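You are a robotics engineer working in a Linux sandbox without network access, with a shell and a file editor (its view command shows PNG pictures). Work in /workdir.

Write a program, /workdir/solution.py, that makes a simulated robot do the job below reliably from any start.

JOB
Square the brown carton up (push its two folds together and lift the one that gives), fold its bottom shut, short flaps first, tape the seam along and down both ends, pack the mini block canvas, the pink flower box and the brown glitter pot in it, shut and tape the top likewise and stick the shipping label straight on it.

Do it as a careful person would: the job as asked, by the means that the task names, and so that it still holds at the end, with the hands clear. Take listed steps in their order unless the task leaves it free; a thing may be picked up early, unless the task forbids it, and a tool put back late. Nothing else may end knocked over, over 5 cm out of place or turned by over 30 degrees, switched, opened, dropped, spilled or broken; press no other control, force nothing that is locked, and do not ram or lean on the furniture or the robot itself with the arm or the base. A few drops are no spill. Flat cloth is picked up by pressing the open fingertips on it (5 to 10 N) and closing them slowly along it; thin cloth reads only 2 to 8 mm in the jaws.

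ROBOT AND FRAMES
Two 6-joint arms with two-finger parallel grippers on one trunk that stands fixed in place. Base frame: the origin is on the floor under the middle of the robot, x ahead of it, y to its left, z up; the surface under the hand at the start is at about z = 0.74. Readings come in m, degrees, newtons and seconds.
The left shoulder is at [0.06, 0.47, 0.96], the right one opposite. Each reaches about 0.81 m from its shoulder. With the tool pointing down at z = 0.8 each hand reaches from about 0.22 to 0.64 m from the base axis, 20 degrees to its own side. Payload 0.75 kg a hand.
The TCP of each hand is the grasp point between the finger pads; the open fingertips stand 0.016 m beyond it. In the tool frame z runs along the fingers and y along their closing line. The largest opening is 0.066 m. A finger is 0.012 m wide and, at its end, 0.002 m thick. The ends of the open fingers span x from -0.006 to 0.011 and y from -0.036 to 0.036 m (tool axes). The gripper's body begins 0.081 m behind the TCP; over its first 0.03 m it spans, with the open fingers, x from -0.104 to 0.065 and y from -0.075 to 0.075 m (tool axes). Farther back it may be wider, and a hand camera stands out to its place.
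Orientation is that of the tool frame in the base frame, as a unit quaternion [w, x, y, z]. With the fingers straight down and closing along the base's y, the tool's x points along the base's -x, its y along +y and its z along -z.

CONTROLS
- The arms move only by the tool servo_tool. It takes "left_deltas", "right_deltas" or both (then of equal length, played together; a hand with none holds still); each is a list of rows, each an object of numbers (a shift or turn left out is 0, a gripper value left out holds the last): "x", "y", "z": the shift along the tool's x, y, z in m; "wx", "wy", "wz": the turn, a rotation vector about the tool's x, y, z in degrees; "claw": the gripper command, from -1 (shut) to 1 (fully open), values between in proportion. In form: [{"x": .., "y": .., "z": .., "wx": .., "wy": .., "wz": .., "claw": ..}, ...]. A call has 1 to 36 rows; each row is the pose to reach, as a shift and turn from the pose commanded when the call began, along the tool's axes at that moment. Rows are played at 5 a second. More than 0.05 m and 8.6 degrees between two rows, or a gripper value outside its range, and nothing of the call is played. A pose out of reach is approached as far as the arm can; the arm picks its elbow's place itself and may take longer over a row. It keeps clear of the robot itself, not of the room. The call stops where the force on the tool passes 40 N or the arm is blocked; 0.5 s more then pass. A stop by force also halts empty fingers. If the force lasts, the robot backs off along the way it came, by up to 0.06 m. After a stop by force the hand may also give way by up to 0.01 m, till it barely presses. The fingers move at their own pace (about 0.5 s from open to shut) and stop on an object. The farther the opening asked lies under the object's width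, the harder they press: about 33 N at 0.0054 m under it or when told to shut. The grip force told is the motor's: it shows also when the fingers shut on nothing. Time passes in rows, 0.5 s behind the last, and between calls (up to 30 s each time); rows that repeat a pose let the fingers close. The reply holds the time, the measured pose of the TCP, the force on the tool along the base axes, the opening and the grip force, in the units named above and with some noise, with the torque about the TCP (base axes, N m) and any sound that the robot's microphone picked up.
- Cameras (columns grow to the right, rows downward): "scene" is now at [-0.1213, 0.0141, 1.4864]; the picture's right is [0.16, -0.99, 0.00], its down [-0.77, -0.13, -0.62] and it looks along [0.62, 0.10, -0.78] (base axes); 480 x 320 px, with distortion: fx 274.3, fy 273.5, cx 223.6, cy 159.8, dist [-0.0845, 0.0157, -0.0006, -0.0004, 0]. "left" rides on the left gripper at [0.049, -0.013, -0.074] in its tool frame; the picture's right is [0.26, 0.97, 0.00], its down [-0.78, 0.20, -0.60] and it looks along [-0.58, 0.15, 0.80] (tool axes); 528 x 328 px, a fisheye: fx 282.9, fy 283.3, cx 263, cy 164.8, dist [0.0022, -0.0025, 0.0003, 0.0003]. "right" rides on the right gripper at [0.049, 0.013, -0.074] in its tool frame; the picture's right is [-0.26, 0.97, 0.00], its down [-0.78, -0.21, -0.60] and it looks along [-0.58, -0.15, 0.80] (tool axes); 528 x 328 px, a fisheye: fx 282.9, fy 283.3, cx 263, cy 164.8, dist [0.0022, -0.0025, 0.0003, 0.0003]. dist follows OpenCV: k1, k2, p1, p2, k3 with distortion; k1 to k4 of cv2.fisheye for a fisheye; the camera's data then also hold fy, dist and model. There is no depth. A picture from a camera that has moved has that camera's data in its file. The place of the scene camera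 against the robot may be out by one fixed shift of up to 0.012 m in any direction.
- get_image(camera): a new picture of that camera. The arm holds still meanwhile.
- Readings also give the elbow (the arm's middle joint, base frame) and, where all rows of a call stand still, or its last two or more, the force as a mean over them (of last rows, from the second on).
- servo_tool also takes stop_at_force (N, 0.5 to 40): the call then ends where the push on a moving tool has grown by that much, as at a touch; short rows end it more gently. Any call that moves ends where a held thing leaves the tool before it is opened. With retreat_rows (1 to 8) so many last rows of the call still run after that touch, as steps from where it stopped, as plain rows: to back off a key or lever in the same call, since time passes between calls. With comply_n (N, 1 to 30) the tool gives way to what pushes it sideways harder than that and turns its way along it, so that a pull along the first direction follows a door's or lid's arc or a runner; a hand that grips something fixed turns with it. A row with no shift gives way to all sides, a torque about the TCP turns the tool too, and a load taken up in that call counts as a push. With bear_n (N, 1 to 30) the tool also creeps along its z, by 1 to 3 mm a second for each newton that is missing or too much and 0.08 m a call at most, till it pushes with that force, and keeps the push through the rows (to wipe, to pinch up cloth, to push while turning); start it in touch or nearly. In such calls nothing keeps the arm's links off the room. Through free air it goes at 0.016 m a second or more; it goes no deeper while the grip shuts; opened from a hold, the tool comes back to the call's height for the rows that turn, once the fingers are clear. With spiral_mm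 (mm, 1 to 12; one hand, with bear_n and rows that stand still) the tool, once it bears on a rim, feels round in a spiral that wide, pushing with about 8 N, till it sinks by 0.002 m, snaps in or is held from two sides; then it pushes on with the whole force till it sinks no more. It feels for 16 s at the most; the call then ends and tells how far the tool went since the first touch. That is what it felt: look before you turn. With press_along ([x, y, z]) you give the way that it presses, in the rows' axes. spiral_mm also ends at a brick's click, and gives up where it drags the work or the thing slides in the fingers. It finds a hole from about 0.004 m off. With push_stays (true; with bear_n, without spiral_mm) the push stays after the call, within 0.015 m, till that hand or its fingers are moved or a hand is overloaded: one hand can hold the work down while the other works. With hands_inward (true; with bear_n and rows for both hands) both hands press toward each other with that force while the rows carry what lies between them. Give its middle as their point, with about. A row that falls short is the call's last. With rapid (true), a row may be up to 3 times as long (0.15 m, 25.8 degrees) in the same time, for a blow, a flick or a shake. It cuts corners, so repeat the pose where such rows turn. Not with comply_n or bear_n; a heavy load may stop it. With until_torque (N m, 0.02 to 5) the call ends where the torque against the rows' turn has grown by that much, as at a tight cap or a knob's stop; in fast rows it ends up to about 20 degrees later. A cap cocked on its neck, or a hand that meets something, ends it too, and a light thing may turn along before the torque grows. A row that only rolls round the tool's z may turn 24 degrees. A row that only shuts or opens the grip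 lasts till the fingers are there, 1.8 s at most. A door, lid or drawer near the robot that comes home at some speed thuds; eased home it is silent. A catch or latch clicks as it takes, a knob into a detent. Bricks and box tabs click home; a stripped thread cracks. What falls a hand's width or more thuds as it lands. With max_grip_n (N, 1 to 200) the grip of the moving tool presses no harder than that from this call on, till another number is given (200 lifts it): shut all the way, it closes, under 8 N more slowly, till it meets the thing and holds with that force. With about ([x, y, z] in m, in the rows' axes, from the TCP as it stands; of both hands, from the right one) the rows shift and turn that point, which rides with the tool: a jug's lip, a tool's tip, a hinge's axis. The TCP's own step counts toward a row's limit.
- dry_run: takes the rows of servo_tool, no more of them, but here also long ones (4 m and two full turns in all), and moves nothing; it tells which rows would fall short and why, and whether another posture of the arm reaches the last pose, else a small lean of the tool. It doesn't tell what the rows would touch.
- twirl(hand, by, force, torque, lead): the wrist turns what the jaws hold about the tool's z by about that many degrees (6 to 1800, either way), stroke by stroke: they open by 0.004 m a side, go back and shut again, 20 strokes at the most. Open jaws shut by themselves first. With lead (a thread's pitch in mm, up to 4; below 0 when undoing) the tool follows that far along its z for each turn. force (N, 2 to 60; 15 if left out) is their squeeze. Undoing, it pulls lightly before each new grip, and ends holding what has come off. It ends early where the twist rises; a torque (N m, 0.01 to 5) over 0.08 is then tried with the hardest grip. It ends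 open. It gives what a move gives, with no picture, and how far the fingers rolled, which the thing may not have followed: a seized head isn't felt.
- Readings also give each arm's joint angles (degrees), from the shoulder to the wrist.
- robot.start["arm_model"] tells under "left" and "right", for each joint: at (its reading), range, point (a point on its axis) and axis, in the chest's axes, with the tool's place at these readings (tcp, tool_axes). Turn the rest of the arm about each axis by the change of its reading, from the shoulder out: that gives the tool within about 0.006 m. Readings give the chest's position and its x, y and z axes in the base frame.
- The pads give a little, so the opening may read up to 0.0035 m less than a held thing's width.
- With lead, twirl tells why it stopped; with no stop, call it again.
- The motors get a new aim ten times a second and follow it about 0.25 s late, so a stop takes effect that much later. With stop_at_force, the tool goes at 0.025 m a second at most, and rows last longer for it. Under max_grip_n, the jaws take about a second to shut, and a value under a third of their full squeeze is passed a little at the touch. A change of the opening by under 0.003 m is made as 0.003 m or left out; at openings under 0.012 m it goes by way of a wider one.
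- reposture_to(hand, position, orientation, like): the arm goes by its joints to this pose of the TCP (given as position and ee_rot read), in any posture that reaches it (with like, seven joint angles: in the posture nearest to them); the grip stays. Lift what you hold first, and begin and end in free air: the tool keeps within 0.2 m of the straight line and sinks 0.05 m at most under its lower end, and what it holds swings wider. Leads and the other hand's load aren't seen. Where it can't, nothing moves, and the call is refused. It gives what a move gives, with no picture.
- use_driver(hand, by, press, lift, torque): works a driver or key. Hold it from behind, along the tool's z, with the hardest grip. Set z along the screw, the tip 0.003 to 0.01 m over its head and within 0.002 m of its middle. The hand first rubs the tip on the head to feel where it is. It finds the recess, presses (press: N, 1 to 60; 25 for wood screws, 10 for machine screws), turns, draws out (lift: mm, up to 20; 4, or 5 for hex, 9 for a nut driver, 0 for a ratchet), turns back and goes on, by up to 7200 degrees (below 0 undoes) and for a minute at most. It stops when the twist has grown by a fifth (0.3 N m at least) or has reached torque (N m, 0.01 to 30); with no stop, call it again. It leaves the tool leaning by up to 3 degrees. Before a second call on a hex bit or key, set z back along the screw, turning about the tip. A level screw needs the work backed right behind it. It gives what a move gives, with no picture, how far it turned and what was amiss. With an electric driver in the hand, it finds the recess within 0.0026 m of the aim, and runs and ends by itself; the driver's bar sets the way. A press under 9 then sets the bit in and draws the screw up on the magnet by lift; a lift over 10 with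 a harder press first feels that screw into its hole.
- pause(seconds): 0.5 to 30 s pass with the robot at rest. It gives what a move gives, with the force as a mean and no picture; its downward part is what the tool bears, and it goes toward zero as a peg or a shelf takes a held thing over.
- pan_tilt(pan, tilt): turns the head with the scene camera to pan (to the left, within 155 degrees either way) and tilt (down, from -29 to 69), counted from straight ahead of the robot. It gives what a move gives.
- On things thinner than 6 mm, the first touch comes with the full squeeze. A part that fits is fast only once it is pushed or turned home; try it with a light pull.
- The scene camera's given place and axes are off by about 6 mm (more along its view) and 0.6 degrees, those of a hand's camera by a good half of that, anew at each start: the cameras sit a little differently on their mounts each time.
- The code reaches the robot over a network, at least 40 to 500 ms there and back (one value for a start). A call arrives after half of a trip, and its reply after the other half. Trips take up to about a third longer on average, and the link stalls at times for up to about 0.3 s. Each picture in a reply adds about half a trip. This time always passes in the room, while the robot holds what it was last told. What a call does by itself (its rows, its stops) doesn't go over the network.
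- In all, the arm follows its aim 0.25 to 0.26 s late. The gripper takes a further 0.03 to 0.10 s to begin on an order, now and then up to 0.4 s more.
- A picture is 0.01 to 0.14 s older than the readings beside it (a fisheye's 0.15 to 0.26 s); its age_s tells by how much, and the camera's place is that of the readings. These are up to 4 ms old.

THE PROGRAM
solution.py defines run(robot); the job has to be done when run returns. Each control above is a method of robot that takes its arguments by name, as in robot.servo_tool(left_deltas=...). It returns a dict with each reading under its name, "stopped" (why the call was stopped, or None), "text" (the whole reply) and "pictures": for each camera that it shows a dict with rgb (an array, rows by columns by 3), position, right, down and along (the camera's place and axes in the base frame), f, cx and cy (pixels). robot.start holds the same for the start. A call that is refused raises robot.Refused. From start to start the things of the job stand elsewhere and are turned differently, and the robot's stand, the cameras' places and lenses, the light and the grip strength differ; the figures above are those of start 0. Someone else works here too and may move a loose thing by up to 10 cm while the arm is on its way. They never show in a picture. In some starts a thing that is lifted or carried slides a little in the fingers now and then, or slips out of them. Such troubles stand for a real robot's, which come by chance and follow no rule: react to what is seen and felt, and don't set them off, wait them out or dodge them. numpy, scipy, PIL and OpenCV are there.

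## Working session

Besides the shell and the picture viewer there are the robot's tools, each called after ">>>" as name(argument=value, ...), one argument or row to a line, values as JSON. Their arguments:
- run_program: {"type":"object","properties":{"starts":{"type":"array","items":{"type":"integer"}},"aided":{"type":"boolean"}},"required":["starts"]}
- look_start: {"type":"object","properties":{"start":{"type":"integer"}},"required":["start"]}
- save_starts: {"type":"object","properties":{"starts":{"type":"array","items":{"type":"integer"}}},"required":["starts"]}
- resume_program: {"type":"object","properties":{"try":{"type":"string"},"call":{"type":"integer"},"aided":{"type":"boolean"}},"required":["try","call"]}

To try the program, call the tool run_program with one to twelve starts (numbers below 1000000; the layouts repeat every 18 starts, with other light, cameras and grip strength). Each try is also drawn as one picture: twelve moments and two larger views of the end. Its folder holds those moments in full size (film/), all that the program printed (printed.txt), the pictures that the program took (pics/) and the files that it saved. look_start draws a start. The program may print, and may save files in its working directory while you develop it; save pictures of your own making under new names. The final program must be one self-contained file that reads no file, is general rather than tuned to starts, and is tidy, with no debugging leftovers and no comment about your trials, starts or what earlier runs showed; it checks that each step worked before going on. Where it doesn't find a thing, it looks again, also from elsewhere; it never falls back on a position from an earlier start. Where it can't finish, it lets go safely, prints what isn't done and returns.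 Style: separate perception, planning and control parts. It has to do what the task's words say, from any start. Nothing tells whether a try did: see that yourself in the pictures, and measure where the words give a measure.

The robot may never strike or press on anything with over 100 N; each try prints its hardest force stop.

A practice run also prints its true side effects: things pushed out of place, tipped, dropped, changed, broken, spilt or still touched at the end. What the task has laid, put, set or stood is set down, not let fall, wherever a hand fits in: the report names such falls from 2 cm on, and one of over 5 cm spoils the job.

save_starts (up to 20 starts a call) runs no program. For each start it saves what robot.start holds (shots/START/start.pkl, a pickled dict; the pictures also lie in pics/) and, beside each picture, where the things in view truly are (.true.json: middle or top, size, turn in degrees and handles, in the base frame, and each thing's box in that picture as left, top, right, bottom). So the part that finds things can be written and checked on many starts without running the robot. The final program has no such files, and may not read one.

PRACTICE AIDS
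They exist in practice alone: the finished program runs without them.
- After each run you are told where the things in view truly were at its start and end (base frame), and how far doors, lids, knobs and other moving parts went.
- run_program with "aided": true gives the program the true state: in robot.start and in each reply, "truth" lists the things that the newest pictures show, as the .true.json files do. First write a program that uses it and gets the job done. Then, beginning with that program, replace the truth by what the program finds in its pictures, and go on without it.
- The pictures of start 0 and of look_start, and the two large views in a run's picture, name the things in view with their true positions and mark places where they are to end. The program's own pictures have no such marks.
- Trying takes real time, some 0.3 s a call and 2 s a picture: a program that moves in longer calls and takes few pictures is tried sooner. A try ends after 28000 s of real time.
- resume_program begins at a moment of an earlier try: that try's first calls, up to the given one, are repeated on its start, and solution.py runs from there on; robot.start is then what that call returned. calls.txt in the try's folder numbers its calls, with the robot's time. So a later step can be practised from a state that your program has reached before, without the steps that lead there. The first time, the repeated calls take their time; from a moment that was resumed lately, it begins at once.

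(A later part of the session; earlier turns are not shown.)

```bash
cd /workdir && wc src/* && cat mk.sh res.sh lg.sh
```

```text
   263   1366   9913 src/base.py
   181   1181   9791 src/bot.py
   582   2741  27679 src/job.py
   162   1063   8079 src/route.py
   301   2049  15594 src/sight.py
   270   1499  11330 src/things.py
   428   3136  23397 src/ways.py
  2187  13035 105783 total
#!/bin/bash
# mk.sh [dev files] : src/*.py (+ dev files) -> solution.py
cd /workdir; : > solution.py; first=1
for f in src/base.py src/things.py src/sight.py src/route.py src/ways.py src/bot.py src/job.py "$@"; do
  [ -f $f ] || continue; [ $first = 1 ] || printf '\n\n' >> solution.py; first=0; cat $f >> solution.py; done; python3 -m py_compile solution.py
#!/bin/bash
# res.sh runfolder step devfile : builds solution.py to go on from that step of that run; prints the call number
cd /workdir; python3 - "$1" "$2" <<'P'
import sys,pickle,zlib,base64
raw=open(f'runs/{sys.argv[1]}/state_{sys.argv[2]}.pkl','rb').read(); n=pickle.loads(raw)['n']
open('dev/_state.py','w').write(f'BASE={n}; BLOB={base64.b64encode(zlib.compress(raw))!r}\n'); print('call',n)
P
./mk.sh dev/dbg.py dev/_state.py ${3:-dev/x.py}
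#!/bin/bash
# lg.sh runfolder [from-step] [width] [min err to show a 'see'] : short log
awk -v f="${2:-look_round}" '$0 ~ "^== "f {p=1} p' /workdir/runs/$1/log.txt | grep -v "^   \[leg" | grep -v "held thing left" | grep -v "choose 1.0" | awk -v E=${4:-8} '/^   see/ && !/MISS/ {match($0,/err\[[^]]*\]/); e=substr($0,RSTART+4,RLENGTH-5); n=split(e,a," "); m=0; for(i=1;i<=2;i++){v=a[i]<0?-a[i]:a[i]; if(v>m)m=v}; if(m<E)next} {print}' | sed 's/  */ /g;s/\. / /g;s/\.\]/]/g;s/\[ /[/g;s/; the commanded.*//;s/ (the readings.*//;s/stopped in //;s/a hand was stopped.*/stop/' | cut -c1-${3:-130}
```

```bash
cd /workdir && cat src/ways.py
```

```text
# ======================================================================================
# Planning: the ways of the hands for each step
# ======================================================================================

OPEN_TIP, SHUT_TIP = (0.002, 0, 0.016), (0.002, 0, 0.014)


def dragging(thing, goal, lean):
    """The right hand presses on top of the flat or lying carton and slides it along the table; flat, if goal is."""
    high, top = (np.vstack(place.solids())[:, 2].max() for place in (thing, goal))

    def pose(place, z, force=0.0):
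        push = force * (0.3 * unit(at_height(goal.p - thing.p, 0)) - Z)
        return tip_at(at_height(place.p, z), tool(place.yaw - 80, lean), OPEN_TIP, OPEN, push)

    return [leg(right=pose(thing, high + 0.06)), leg(right=[pose(thing, top + 0.005), pose(thing, top - 0.004, 5)], step=0.012),
            leg(right=pose(goal, top - 0.004, 5), step=0.01, hold=1),
            leg(right=[pose(goal, top + 0.01), pose(goal, top + 0.1)], step=0.02)]


FOLD_GAPS = {"left": 0.005, "right": 0.014}


def at_fold(hand, fold, yaw, inward, z, lean, wider=0.0):
    """The hand's front fingertip that far from the left fold and at that height; its rear one is lower."""
    side, gap = SIDE[hand], FOLD_GAPS[hand] + wider
    R = rot(Z, yaw - 90) @ rot(X, -side * lean) @ tool(0)
    return tip_at(at_height(fold - heading(yaw) * inward, TABLE + z), R, (0.002, -side * (gap / 2 + 0.002), 0.014), gap)


def squaring(flat, spot, goal, lifts=(0.0, 0.0), squeeze=19.0, gape=0.0):
    """The hands squeeze the folds of the flat carton, at spot along them, and raise the right one.

    That may lie higher than when new by gape. Meanwhile they bring the middle of the left fold to goal and turn the carton to face the robot.
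    The right hand goes on far beyond square, so that the tube stays square. On the way back it rolls over,
    which levers its fingertip out of the card's edge.
    """
    first, last = flat.fold + heading(flat.yaw + 90) * spot, goal - X * spot

    def hands(angle, force=0.0, off=0.0, rise=0.0, lean=30):
        t, span = ramp(angle, 30, 80), vec(LENGTH + WIDTH * cos(angle), WIDTH * sin(angle))
        fold, yaw = first + (last - first) * t, flat.yaw + (90 - flat.yaw) * t
        push = unit(span) * force * np.interp(angle, (8, 15, 30, 50), (1, 0.65, 0.35, 0.2))
        low = np.interp(angle, (12, 20, 30), (0.0035, 0.010, 0.019))
        high = max(0.0078 + gape, BOARD + span[1] - 0.005 * ramp(angle, 30, 80))
        left = at_fold("left", fold, yaw, 0.001 - off, low + rise + lifts[0], np.interp(angle, (50, 90), (30, 52)))
        right = at_fold("right", fold, yaw, span[0] - 0.001 + off, high + rise + lifts[1], lean, 2 * gape)
        along = heading(yaw) * push[0] * ramp(angle, 110, 80)
        return left._replace(push=-along), right._replace(push=along - Z * push[1])

    def raising(angles, step):
        return leg(*map(list, zip(*(hands(angle, squeeze) for angle in angles))), step=step, hold=2)

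    return [leg(*hands(0, 0, 0.013, 0.055)), leg(*hands(0, 0, 0.01, 0.001), step=0.012, hold=2), leg(*hands(0), step=0.003),
            raising((0, 0, 4, 8, 12), 0.006), raising((20, 25, 30), 0.012), raising(range(35, 96, 5), 0.012),
            leg(left=[hands(95, 0, 0.04, 0.02)[0], at_fold("left", last, 90, -0.13, 0.2, 40)]),
            leg(right=[hands(angle, squeeze)[1] for angle in range(100, 137, 4)], step=0.012, hold=3),
            leg(right=[hands(angle, lean=np.interp(angle, (84, 112), (-25, 30)))[1] for angle in range(132, 83, -4)], step=0.012),
            leg(right=[hands(84, 0, 0.006, 0.012, -25)[1], hands(84, 0, 0.01, 0.06, -25)[1]], step=0.01)]


NEXT_UP = {"back": "bottom", "bottom": "front", "front": "top"}
# How far beyond and above its middle the carton is held when it is set down with that side up.
GRIPS = {"bottom": (0.035, 0), "front": (0, 0.033), "top": (0.03, 0.04)}


def hugging(carton, goal, left_pitch, right_pitch, skew=0):
    """The hands take the carton by its end walls, lift it, and set it down as goal, which may be a quarter turn on.

    At the end their fingers lie side by side, pitched down; the right hand's are rolled by skew.
    """
    roll, grip = (0, (0, 0.038)) if goal.up == carton.up else (90, GRIPS[goal.up])
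    pitches, skews = {"left": left_pitch, "right": right_pitch}, {"left": 0, "right": skew}
    turn = wrap(goal.yaw - carton.yaw)
    outline = np.vstack(carton.solids()) - carton.p

    def pose(hand, t, lift, off, force=0.0):
        R = rot(Z, turn * t) @ rot(carton.along, roll * t)
        along = R @ carton.along
        centre = at_height(carton.p + (goal.p - carton.p) * t, TABLE + lift - (outline @ R[2]).min())
        back = rot(along, -roll * (1 - t))
        out, down, pitch = along * SIDE[hand], rot(along, skews[hand]) @ back @ -Z, pitches[hand]
        z, x = down * sin(pitch) - out * cos(pitch), down * cos(pitch) + out * sin(pitch)
        p = centre + back @ (np.cross(along, Z) * grip[0] + Z * grip[1]) + out * (END + off)
        return tip_at(p, np.column_stack([x, np.cross(z, x), z]), OPEN_TIP, OPEN, -out * force)

    held = (-0.004, 7)
    return [both(lambda hand: pose(hand, 0, 0.03, 0.04)), both(lambda hand: pose(hand, 0, 0, 0.02), hold=1),
            both(lambda hand: [pose(hand, 0, 0, 0), pose(hand, 0, 0, *held)], step=0.006, hold=2),
            both(lambda hand: pose(hand, 0, 0.02, *held), step=0.01),
            both(lambda hand: [pose(hand, t, 0.02, *held) for t in np.linspace(0, 1, 10)], step=0.02, turn=5, hold=1),
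            both(lambda hand: pose(hand, 1, 0, *held), step=0.006, hold=2),
            both(lambda hand: [pose(hand, 1, 0, 0), pose(hand, 1, 0, 0.02)], step=0.008),
            both(lambda hand: pose(hand, 1, 0.02, 0.035))]


def at_tails(carton, hand, far, high):
    """The hand's camera looks at the end wall on its side."""
    side = SIDE[hand]
    return [leg(**{hand: looking(hand, carton.at(side * (END + far), 0, LID + high), carton.at(side * END, 0, LID - 0.02))})]


def on_flap(out, hinge, angle, radius, off):
    """A point outside a flap that is folded in by angle, and the flap's outward normal."""
    normal = out * cos(angle) + Z * sin(angle)
    return hinge + (Z * cos(angle) - out * sin(angle)) * radius + normal * off, normal


def pushing_flap(out, hinge, angle, lean, off=0.002, force=0.0):
    """Open fingers side by side on a flap. They do not slide on it as long as they are about square to it."""
    p, normal = on_flap(out, hinge, angle, np.interp(angle, (70, 120), (0.066, 0.04)), off)
    tip = np.interp(angle + lean - 90, (-25, 25), (-0.003, 0.0065)), 0, 0.016
    return tip_at(p, tool(bearing(-out), lean), tip, OPEN, -normal * force)


def flap_force(angle):
    return np.interp(angle, (0, 15, 70, 120), (0, 3, 4, 6.5))


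def counter_force(angle):
    """What the other hand has to bear of the push on a flap."""
    return flap_force(angle) * max(0.0, cos(angle) - 0.2 * sin(angle))


def folding_short(carton, hand):
    """A hand pushes in the short flap on its side.

    The left hand holds against the right one, low on the other flap; the right hand does so by pinching its flap.
    """
    out, angles = carton.along * SIDE[hand], range(0, 126, 5)

    def pushing(angle, off=0.002, force=0.0):
        lean = np.interp(angle, (90, 135), (45, 30)) + (np.interp(angle, (0, 10, 50), (35, 31, 0)) if hand == "right" else 0)
        return pushing_flap(out, carton.at(SIDE[hand] * (END - BOARD / 2), 0, SHORT_HINGE), angle, lean, off, force)

    def holding(off, force=0.0):
        if hand == "left":
            return pinching(carton, -1, 0.011, -0.03)._replace(push=out * force - Z * 3)
        return tip_at(carton.at(END + off, 0, SHORT_HINGE + 0.035), tool(bearing(out), 82), OPEN_TIP, OPEN, out * force)

    def hands(pushes, holds, **pace):
        return leg(**{hand: pushes, OTHER[hand]: holds}, **pace)

    return [hands(pushing(0, 0.035), holding(0.035)), hands(pushing(0), holding(0), step=0.01, hold=1),
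            hands([pushing(a, force=flap_force(a)) for a in angles], [holding(0, counter_force(a)) for a in angles], step=0.01, hold=2),
            leg(**{hand: [pushing(a) for a in range(125, 49, -15)]}, step=0.015),
            hands(shifted(pushing(50), (out + Z) * 0.07), holding(0.04))]


def pinching(carton, side, gap, z):
    s = END - BOARD / 2 + np.interp(gap, (0.04, OPEN), (0.004, 0.013)) - gap / 2
    return tip_at(carton.at(side * s, 0.01, SHORT_HINGE + z), tool(carton.yaw - 90, 8), (0.002, 0, 0.015), gap)


def creasing(carton, side):
    """The right hand pinches a short flap against its wall, after which it stays below the long flaps."""
    def pose(gap, z):
        return pinching(carton, side, gap, z)

    return [leg(right=pose(OPEN, 0.12)), leg(right=pose(OPEN, 0.03)), leg(right=pose(OPEN, -0.03), step=0.01, hold=1),
            leg(right=[pose(gap, -0.03) for gap in np.linspace(0.06, 0.02, 7)]), leg(right=pose(0.011, -0.03), hold=12),
            leg(right=[pose(gap, -0.025) for gap in np.linspace(0.016, OPEN, 6)] + [pose(OPEN, 0.03), pose(OPEN, 0.12)], step=0.02)]


def folding_long(carton):
    """The right hand pushes the near long flap in and holds it down; then the left hand pushes in the far one.

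    Before that the left hand holds against the right one, low on the far flap.
    """
    away, angles = np.cross(carton.along, Z), range(0, 91, 5)

    def near(angle, off=0.002, force=0.0):
        return pushing_flap(-away, carton.at(0.04, BOARD / 2 - FLANK, LONG_HINGE), angle, np.clip(86 - angle, 10, 76), off, force)

    def far(angle, radius=0.062, off=0.003, force=0.0):
        p, normal = on_flap(away, carton.at(0.055, FLANK - BOARD / 2, LONG_HINGE), angle, radius, off)
        return tip_at(p, tool(max(carton.yaw + 150, 262), np.interp(angle, (0, 90), (72, 60))), SHUT_TIP, 0.0, -normal * force)

    return [leg(shifted(far(0, off=0.035), carton.along * 0.08 + Z * 0.02), shifted(near(0, 0.02), Z * 0.05)),
            leg(far(0, 0.038, 0.025), near(0, 0.015)), leg(far(0, 0.038), near(0), step=0.008, hold=1),
            leg([far(0, 0.038, force=counter_force(a)) for a in angles], [near(a, force=flap_force(a)) for a in angles], step=0.008),
            leg([far(0, 0.038, 0.012), far(0, off=0.012)], [near(90, force=7)] * 2, step=0.012),
            leg(left=[far(a, force=flap_force(a)) for a in angles[:-1]], step=0.008, hold=2),
            leg([far(a) for a in range(80, 29, -10)], [near(a) for a in range(80, 29, -10)], step=0.012),
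            leg(shifted(far(30), away * 0.02 + carton.along * 0.05 + Z * 0.08),
                shifted(near(30), -away * 0.02 - carton.along * 0.05 + Z * 0.08))]


def folding(carton):
    return folding_short(carton, "right") + folding_long(carton)


def holding_shut(carton, z, force=0.0):
    """The left hand's open fingers astride the seam."""
    return tip_at(carton.at(0.07, 0, LID + z), tool(carton.yaw + 180, 55), (0.0065, 0, 0.016), OPEN, -Z * force)


def holding_corner(carton, z, force=0.0):
    """The left hand's shut fingers on the far left corner, where the gun can pass them."""
    return tip_at(carton.at(0.065, 0.062, LID + z), tool(carton.yaw + 145, 60), (0.0065, 0, 0.014), 0.0, -Z * force)


def pressing_shut(carton):
    return [leg(left=holding_shut(carton, 0.1)), leg(left=holding_shut(carton, 0.055)),
            leg(left=[holding_shut(carton, 0.02, 5), holding_shut(carton, 0, 13)], step=0.008, hold=2)]


def grasp_of(item, turn, lean, tilt=0.0):
    """The fingers astride an item, leaning along it."""
    yaw = item.yaw + turn
    return Pose(item.p + Z * max(0.0265, item.size[2] - 0.004), rot(heading(yaw), tilt) @ tool(yaw, lean), OPEN)


def before(grasp, back=0.1):
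    """Where the hand's camera has a clear view of what the hand is about to take."""
    return shifted(grasp, grasp.R @ vec(0.025, 0, -back))


def picking(hand, item, *how):
    grasp = grasp_of(item, *how)
    return [leg(**{hand: before(grasp)}), leg(**{hand: shifted(grasp, Z * 0.035)}, hold=1), leg(**{hand: grasp}, step=0.01, hold=1)]


def carrying(hand, item, goal, *how):
    """From the grasp of an item to where it stands as goal."""
    start, end = (grasp_of(place, *how)._replace(gap=None) for place in (item, goal))
    return [leg(**{hand: shifted(start, Z * 0.048)}, step=0.015), leg(**{hand: shifted(end, Z * 0.048)}),
            leg(**{hand: [shifted(end, Z * 0.012), end]}, step=0.012, hold=2)]


STOWING_LEAN = 12
# Each item's tilt across the carton, which sets it beside the middle with the hand in the middle; and the height of its bed.
BEDS = {"mini block canvas": (24, 0.012), "pink flower box": (-14, 0.012), "brown glitter pot": (-5, 0.046)}


def stowing(carton, item):
    """The right hand lowers an item between the standing flaps."""
    tilt, bed = BEDS[item.name]
    R = rot(carton.along, tilt) @ tool(carton.yaw, STOWING_LEAN)
    rise = (grasp_of(item, 0, 0).p - item.p)[2] * cos(tilt) + item.size[1] / 2 * sin(abs(tilt))
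    p = carton.at(-0.004, 0.0875 * R[:, 2] @ np.cross(carton.along, Z), bed + rise - LID)
    above = Pose(at_height(p, carton.p[2] + LEGS + 0.06), R)
    return [leg(right=above, hold=2), leg(right=Pose(p + Z * 0.07, R), step=0.015),
            leg(right=Pose(p + Z * 0.015, R), step=0.01), leg(right=Pose(p, R), step=0.005, hold=2)]


def holding_gun(held, gun):
    """The pose of the hand that has the gun so in its fingers, for the gun to be in that place."""
    R = gun.R @ held.R.T
    return Pose(gun.p - R @ held.p, R)


def taking_gun(gun):
    grasp = holding_gun(Gun.held(), gun)._replace(gap=0.053)
    return [leg(right=before(grasp, 0.12)._replace(gap=OPEN)), leg(right=shifted(grasp, Z * 0.045), hold=1),
            leg(right=grasp, step=0.012, hold=2)]


def rolling(carton, held, s, z, tilt, along=0.0, up=0.0, n=0.0):
    """The gun's roller at s along the seam, n across it and z above the lid, its handle raised by tilt, pushing along and up."""
    R = np.column_stack([-carton.along, np.cross(carton.along, np.cross(Z, carton.along)), np.cross(Z, carton.along)]) @ rot(Z, -tilt)
    pose = holding_gun(held, Gun(carton.at(s, n, LID + z) - R @ Gun.ROLLER, R))
    return pose._replace(push=carton.along * along + Z * up)


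ROLLED = END + 0.012  # where the roller is when it touches an end wall
TAPE_WAY = {  # arguments for rolling; on the left wall the gun gives, so that its roller is lower and nearer than aimed
    "come": [(-0.16, 0.03, 74), (-0.15, -0.053, 76)],
    "touch": [(-ROLLED, -0.053, 76), (-ROLLED, -0.053, 76, 6)],
    "climb": [(-ROLLED, -0.02, 76, 6, 2), (-ROLLED, -0.005, 74, 5, 3), (-ROLLED, 0.022, 72, 0, 3), (-0.108, 0.022, 68, 1),
              (-0.106, 0.012, 68, 1, -7), (-0.05, 0.012, 68, 2, -7)],
    "cross": [(0.02, 0.012, 60, 2, -7), (0.085, 0.012, 50, 2, -6)],
    "round": [(0.108, 0.012, 45, 2, -5), (0.112, 0.013, 45, 2, -1), (0.138, 0.01, 40, 1), (0.135, -0.006, 30)],
    "descend": [(ROLLED, -0.004, 26, 0, 0, 0.003), (ROLLED, -0.004, 26, -6, 0, 0.006), (ROLLED, -0.004, 26, -6, 0, 0.006),
                (ROLLED, -0.052, 26, -6, -1, 0.006)],
    "cut": [(ROLLED, z, tilt, -7, 0, 0.008) for z, tilt in ((-0.046, 38), (-0.044, 44), (-0.04, 49), (-0.034, 53))],
    "leave": [(0.15, -0.04, 45), (0.17, 0.04, 70), (0.05, 0.1, 70), (-0.12, 0.06, 65)]}


def taping(carton, held):
    return [leg(right=[rolling(carton, held, *place) for place in way]) for way in TAPE_WAY.values()]


def sealing(carton):
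    """What the hands have to reach while the seam is taped."""
    return [leg(left=[holding_shut(carton, 0), holding_corner(carton, 0)])] + taping(carton, Gun.held(0.005))


def laying_down(gun, slide, droop, turn):
    """The gun is set down; if its nose has sunk, that touches first and the table raises it."""
    pose = holding_gun(Gun.held(slide, 0, turn), gun)
    rise = 0.2 * sin(max(0.0, droop))
    return [leg(right=shifted(pose, Z * (rise + 0.05))), leg(right=shifted(pose, Z * (rise + 0.015)), step=0.015),
            leg(right=pose, step=0.006, hold=2)]


LABEL_BITE = 0.018


def taking_label(label):
    """The left hand's fingers go above and below the free end of the label, and then draw it off its feeder."""
    def pose(inward, z=0.0, gap=None):
        return tip_at(label.at((inward - Label.HALF[0], 0, z)), tool(label.yaw, 74, 90), SHUT_TIP, gap)

    return [leg(left=pose(-0.05, 0.05, 0.025)), leg(left=pose(-0.02), hold=1), leg(left=pose(LABEL_BITE), step=0.008, hold=2),
            leg(left=[pose(0, 0.005), pose(-0.03, 0.01), pose(-0.09, 0.02), pose(-0.1, 0.1)], step=0.008)]


def label_on(carton):
    """The label in its place, lengthwise on the near long flap."""
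    return Label(carton.at(0, -0.03, LID), carton.yaw)


def labelling(label):
    """The left hand lays the label down, far end first; the right hand holds it while the left one lets go, and wipes it on."""
    def laying(s, z, lean, gap=None):
        return tip_at(label.at((s, 0, z)), tool(label.yaw + 180, lean, 90), SHUT_TIP, gap)

    def above(s, z, force=0.0):
        return tip_at(label.at((s, 0, z)), tool(label.yaw - 30, 26, -30), OPEN_TIP, 0.04, -Z * force)

    def wipe(start, end):
        return [above(start, 0.02), above(start, 0.004), above(start, -0.001, 6), above(end, -0.001, 6)]

    return [leg(laying(0.05, 0.11, 70), above(-0.1, 0.1)),
            leg(left=[laying(0.033, 0.07, 70), laying(0.033, 0.055, 70), laying(0.038, 0.04, 70), laying(0.042, 0.025, 68),
                      laying(0.044, 0.012, 65)], step=0.008, hold=1),
            leg(right=above(-0.045, 0.05)), leg(right=wipe(-0.04, -0.04), step=0.008, hold=1),
            leg(left=[laying(0.044, 0.012, 65, 0.012)] * 3 + [laying(0.075, 0.012, 65), laying(0.12, 0.06, 65)], step=0.008),
            leg(left=laying(0.2, 0.12, 65)),
            leg(right=[above(-0.04, 0.02)] + wipe(-0.02, 0.055) + [above(0.055, 0.02)] + wipe(-0.02, -0.055), step=0.008),
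            leg(right=[above(-0.055, 0.02), above(-0.055, 0.1)])]


# ======================================================================================
# Planning: where the work is done
# ======================================================================================

CARTON, GUN, LABEL, LEAFLET = "brown carton", "tape gun", "shipping label", "leaflet"
ITEMS = tuple(Item.SIZES)
SQUARING_GOAL = vec(0.40, -0.06, TABLE)
# Places for the standing carton about which both hands reach all that they have to: x, y and yaw.
STANDS = list(itertools.product((0.385, 0.4), (-0.195, -0.18, -0.21), (112, 109, 115, 105)))
LYING_PLACES = list(itertools.product((0.42, 0.405), (-0.19, -0.175), (98, 104)))
OUT_OF_THE_WAY = [(apart((x, y), (0.36, 0.14)), vec(x, y, TABLE), yaw) for x in (0.34, 0.38, 0.42, 0.46)
                  for y in np.arange(0.12, 0.34, 0.04) for yaw in (-20, -60)]
RELAY_ROOM = [Block.spanning((0.28, -0.04, TABLE), (0.40, 0.07, 1.0))]
WORK_ROOM = [Block.spanning((0.25, -0.32, TABLE), (0.55, -0.015, 1.0)),
             Block.spanning((-0.14, -0.10, 0), (0.17, 0.10, 0.2)).placed(vec(0.39, -0.18, TABLE), rot(Z, 112))]


def nearness(blocks, others):
    points = np.vstack([block.points(0.02) for block in blocks])
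    return min(other.distance(points).min() for other in others)


def clearing(planner, flat, items):
    """How far to slide the flat carton before it is squared up, and the names of the items that are in the way."""
    fixed = planner.blocks(ignore=("table", "platform", CARTON) + ITEMS)
    best, top = None, -np.inf
    goals = [flat.p] + [vec(x, y, TABLE) for x in (0.39, 0.41, 0.43) for y in np.arange(-0.23, -0.1, 0.02)]
    for goal in sorted(goals, key=lambda p: apart(p, flat.p)):
        by = goal - flat.p
        cost = 0.2 * by.any() + np.linalg.norm(by)
        if 1 - cost <= top:
            break
        swept = [flat.nudged((*by[:2] * t, 0)).blocks()[0] for t in (0.33, 0.67, 1)] if by.any() else []
        if swept and nearness(swept, fixed) < min(0.012, nearness(flat.blocks(), fixed)):
            continue
        for spot in (0, 0.03, -0.03):
            plan = squaring(flat.nudged((*by[:2], 0)), spot, SQUARING_GOAL)
            value = planner.worth(plan, ("table", CARTON) + ITEMS, top + cost) - cost - abs(spot)
            if value <= top:
                continue
            line = planner.track("left", joined(plan)["left"]).joints[::2]
            hand = np.vstack([planner.body("left", q, FOLD_GAPS["left"])[0] for q in line])
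            blocking = [item.name for item in items if item.blocks()[0].distance(hand).min() < 0.009
                        or nearness(item.blocks(), swept + WORK_ROOM) < 0.008]
            if value - 0.3 * len(blocking) > top:
                best, top = (by, blocking), value - 0.3 * len(blocking)
    return best


def places_for(planner, carton, up):
    """Where the carton may be set down with that side up, each with a cost: the less, the better it can be taped there."""
    cartons = [Carton.resting(vec(x, y, 0), yaw, up, 90, carton.flaps) for x, y, yaw in (LYING_PLACES if up == "front" else STANDS)]
    return [(k / 200 + (0 if up == "front" else min(1 - planner.worth(sealing(place), None), 0.6 if up != carton.up else 9)), place)
            for k, place in enumerate(cartons)]


def best_hug(planner, carton, up):
    """How best to set the carton down with that side up: the worth, and the arguments for hugging."""
    lefts = (6, 14) if up == carton.up else (6,)
    rights = [(pitch, skew) for pitch in (10, 13, 16) for skew in (0, -90)[:1 + (up == "front")]]
    options = [(cost + (left + right - 16) / 25, goal, left, right, skew)
               for cost, goal in places_for(planner, carton, up) for left in lefts for right, skew in rights]
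    return planner.best(options, lambda *how: hugging(carton, *how), (CARTON,))


def grasp_options(item, turns=(0, 180)):
    turns = np.arange(0, 360, 30) if item.round else turns
    return [(lean / 150 + abs(tilt) / 25, turn, lean, tilt) for turn in turns for lean in (10, 22, 35) for tilt in (0, 8, -8)]


def moving(planner, hand, item, places):
    """How best to move an item to one of the places (cost, point, yaw): its worth, the item there and the grasp."""
    def plan(goal, *how):
        return picking(hand, item, *how) + carrying(hand, item, goal, *how)

    others = planner.blocks(ignore=("table", "platform", item.name))
    grasps = [(cost + 1 - planner.worth(picking(hand, item, *how), (item.name,)), *how) for cost, *how in grasp_options(item)]
    options = []
    for cost, turn, lean, tilt in sorted(grasps)[:4]:
        for extra, p, yaw in places:
            goal = item._replace(p=p, yaw=yaw - turn)
            room = nearness(goal.blocks(), others)
            if room > 0.01:
                options.append((cost + extra + max(0.0, 0.03 - room) * 20, goal, turn, lean, tilt))
    if not options:
        raise Trouble(f"there is no room to put the {item.name}")
    return planner.best(options, plan, (item.name,))


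def relays(planner, item):
    """Places where the left hand can leave an item for the right one: their cost, point and yaw."""
    places = [(vec(x, y, TABLE), yaw) for x in (0.335, 0.31, 0.36) for y in (0.015, 0.03, 0.0) for yaw in (15, 0)]
    worth = [planner.worth(picking("right", item._replace(p=p, yaw=yaw), 0, STOWING_LEAN), ITEMS) for p, yaw in places]
    return [(1 - value + k / 100, p, yaw) for k, (value, (p, yaw)) in enumerate(zip(worth, places)) if value > 0]
```

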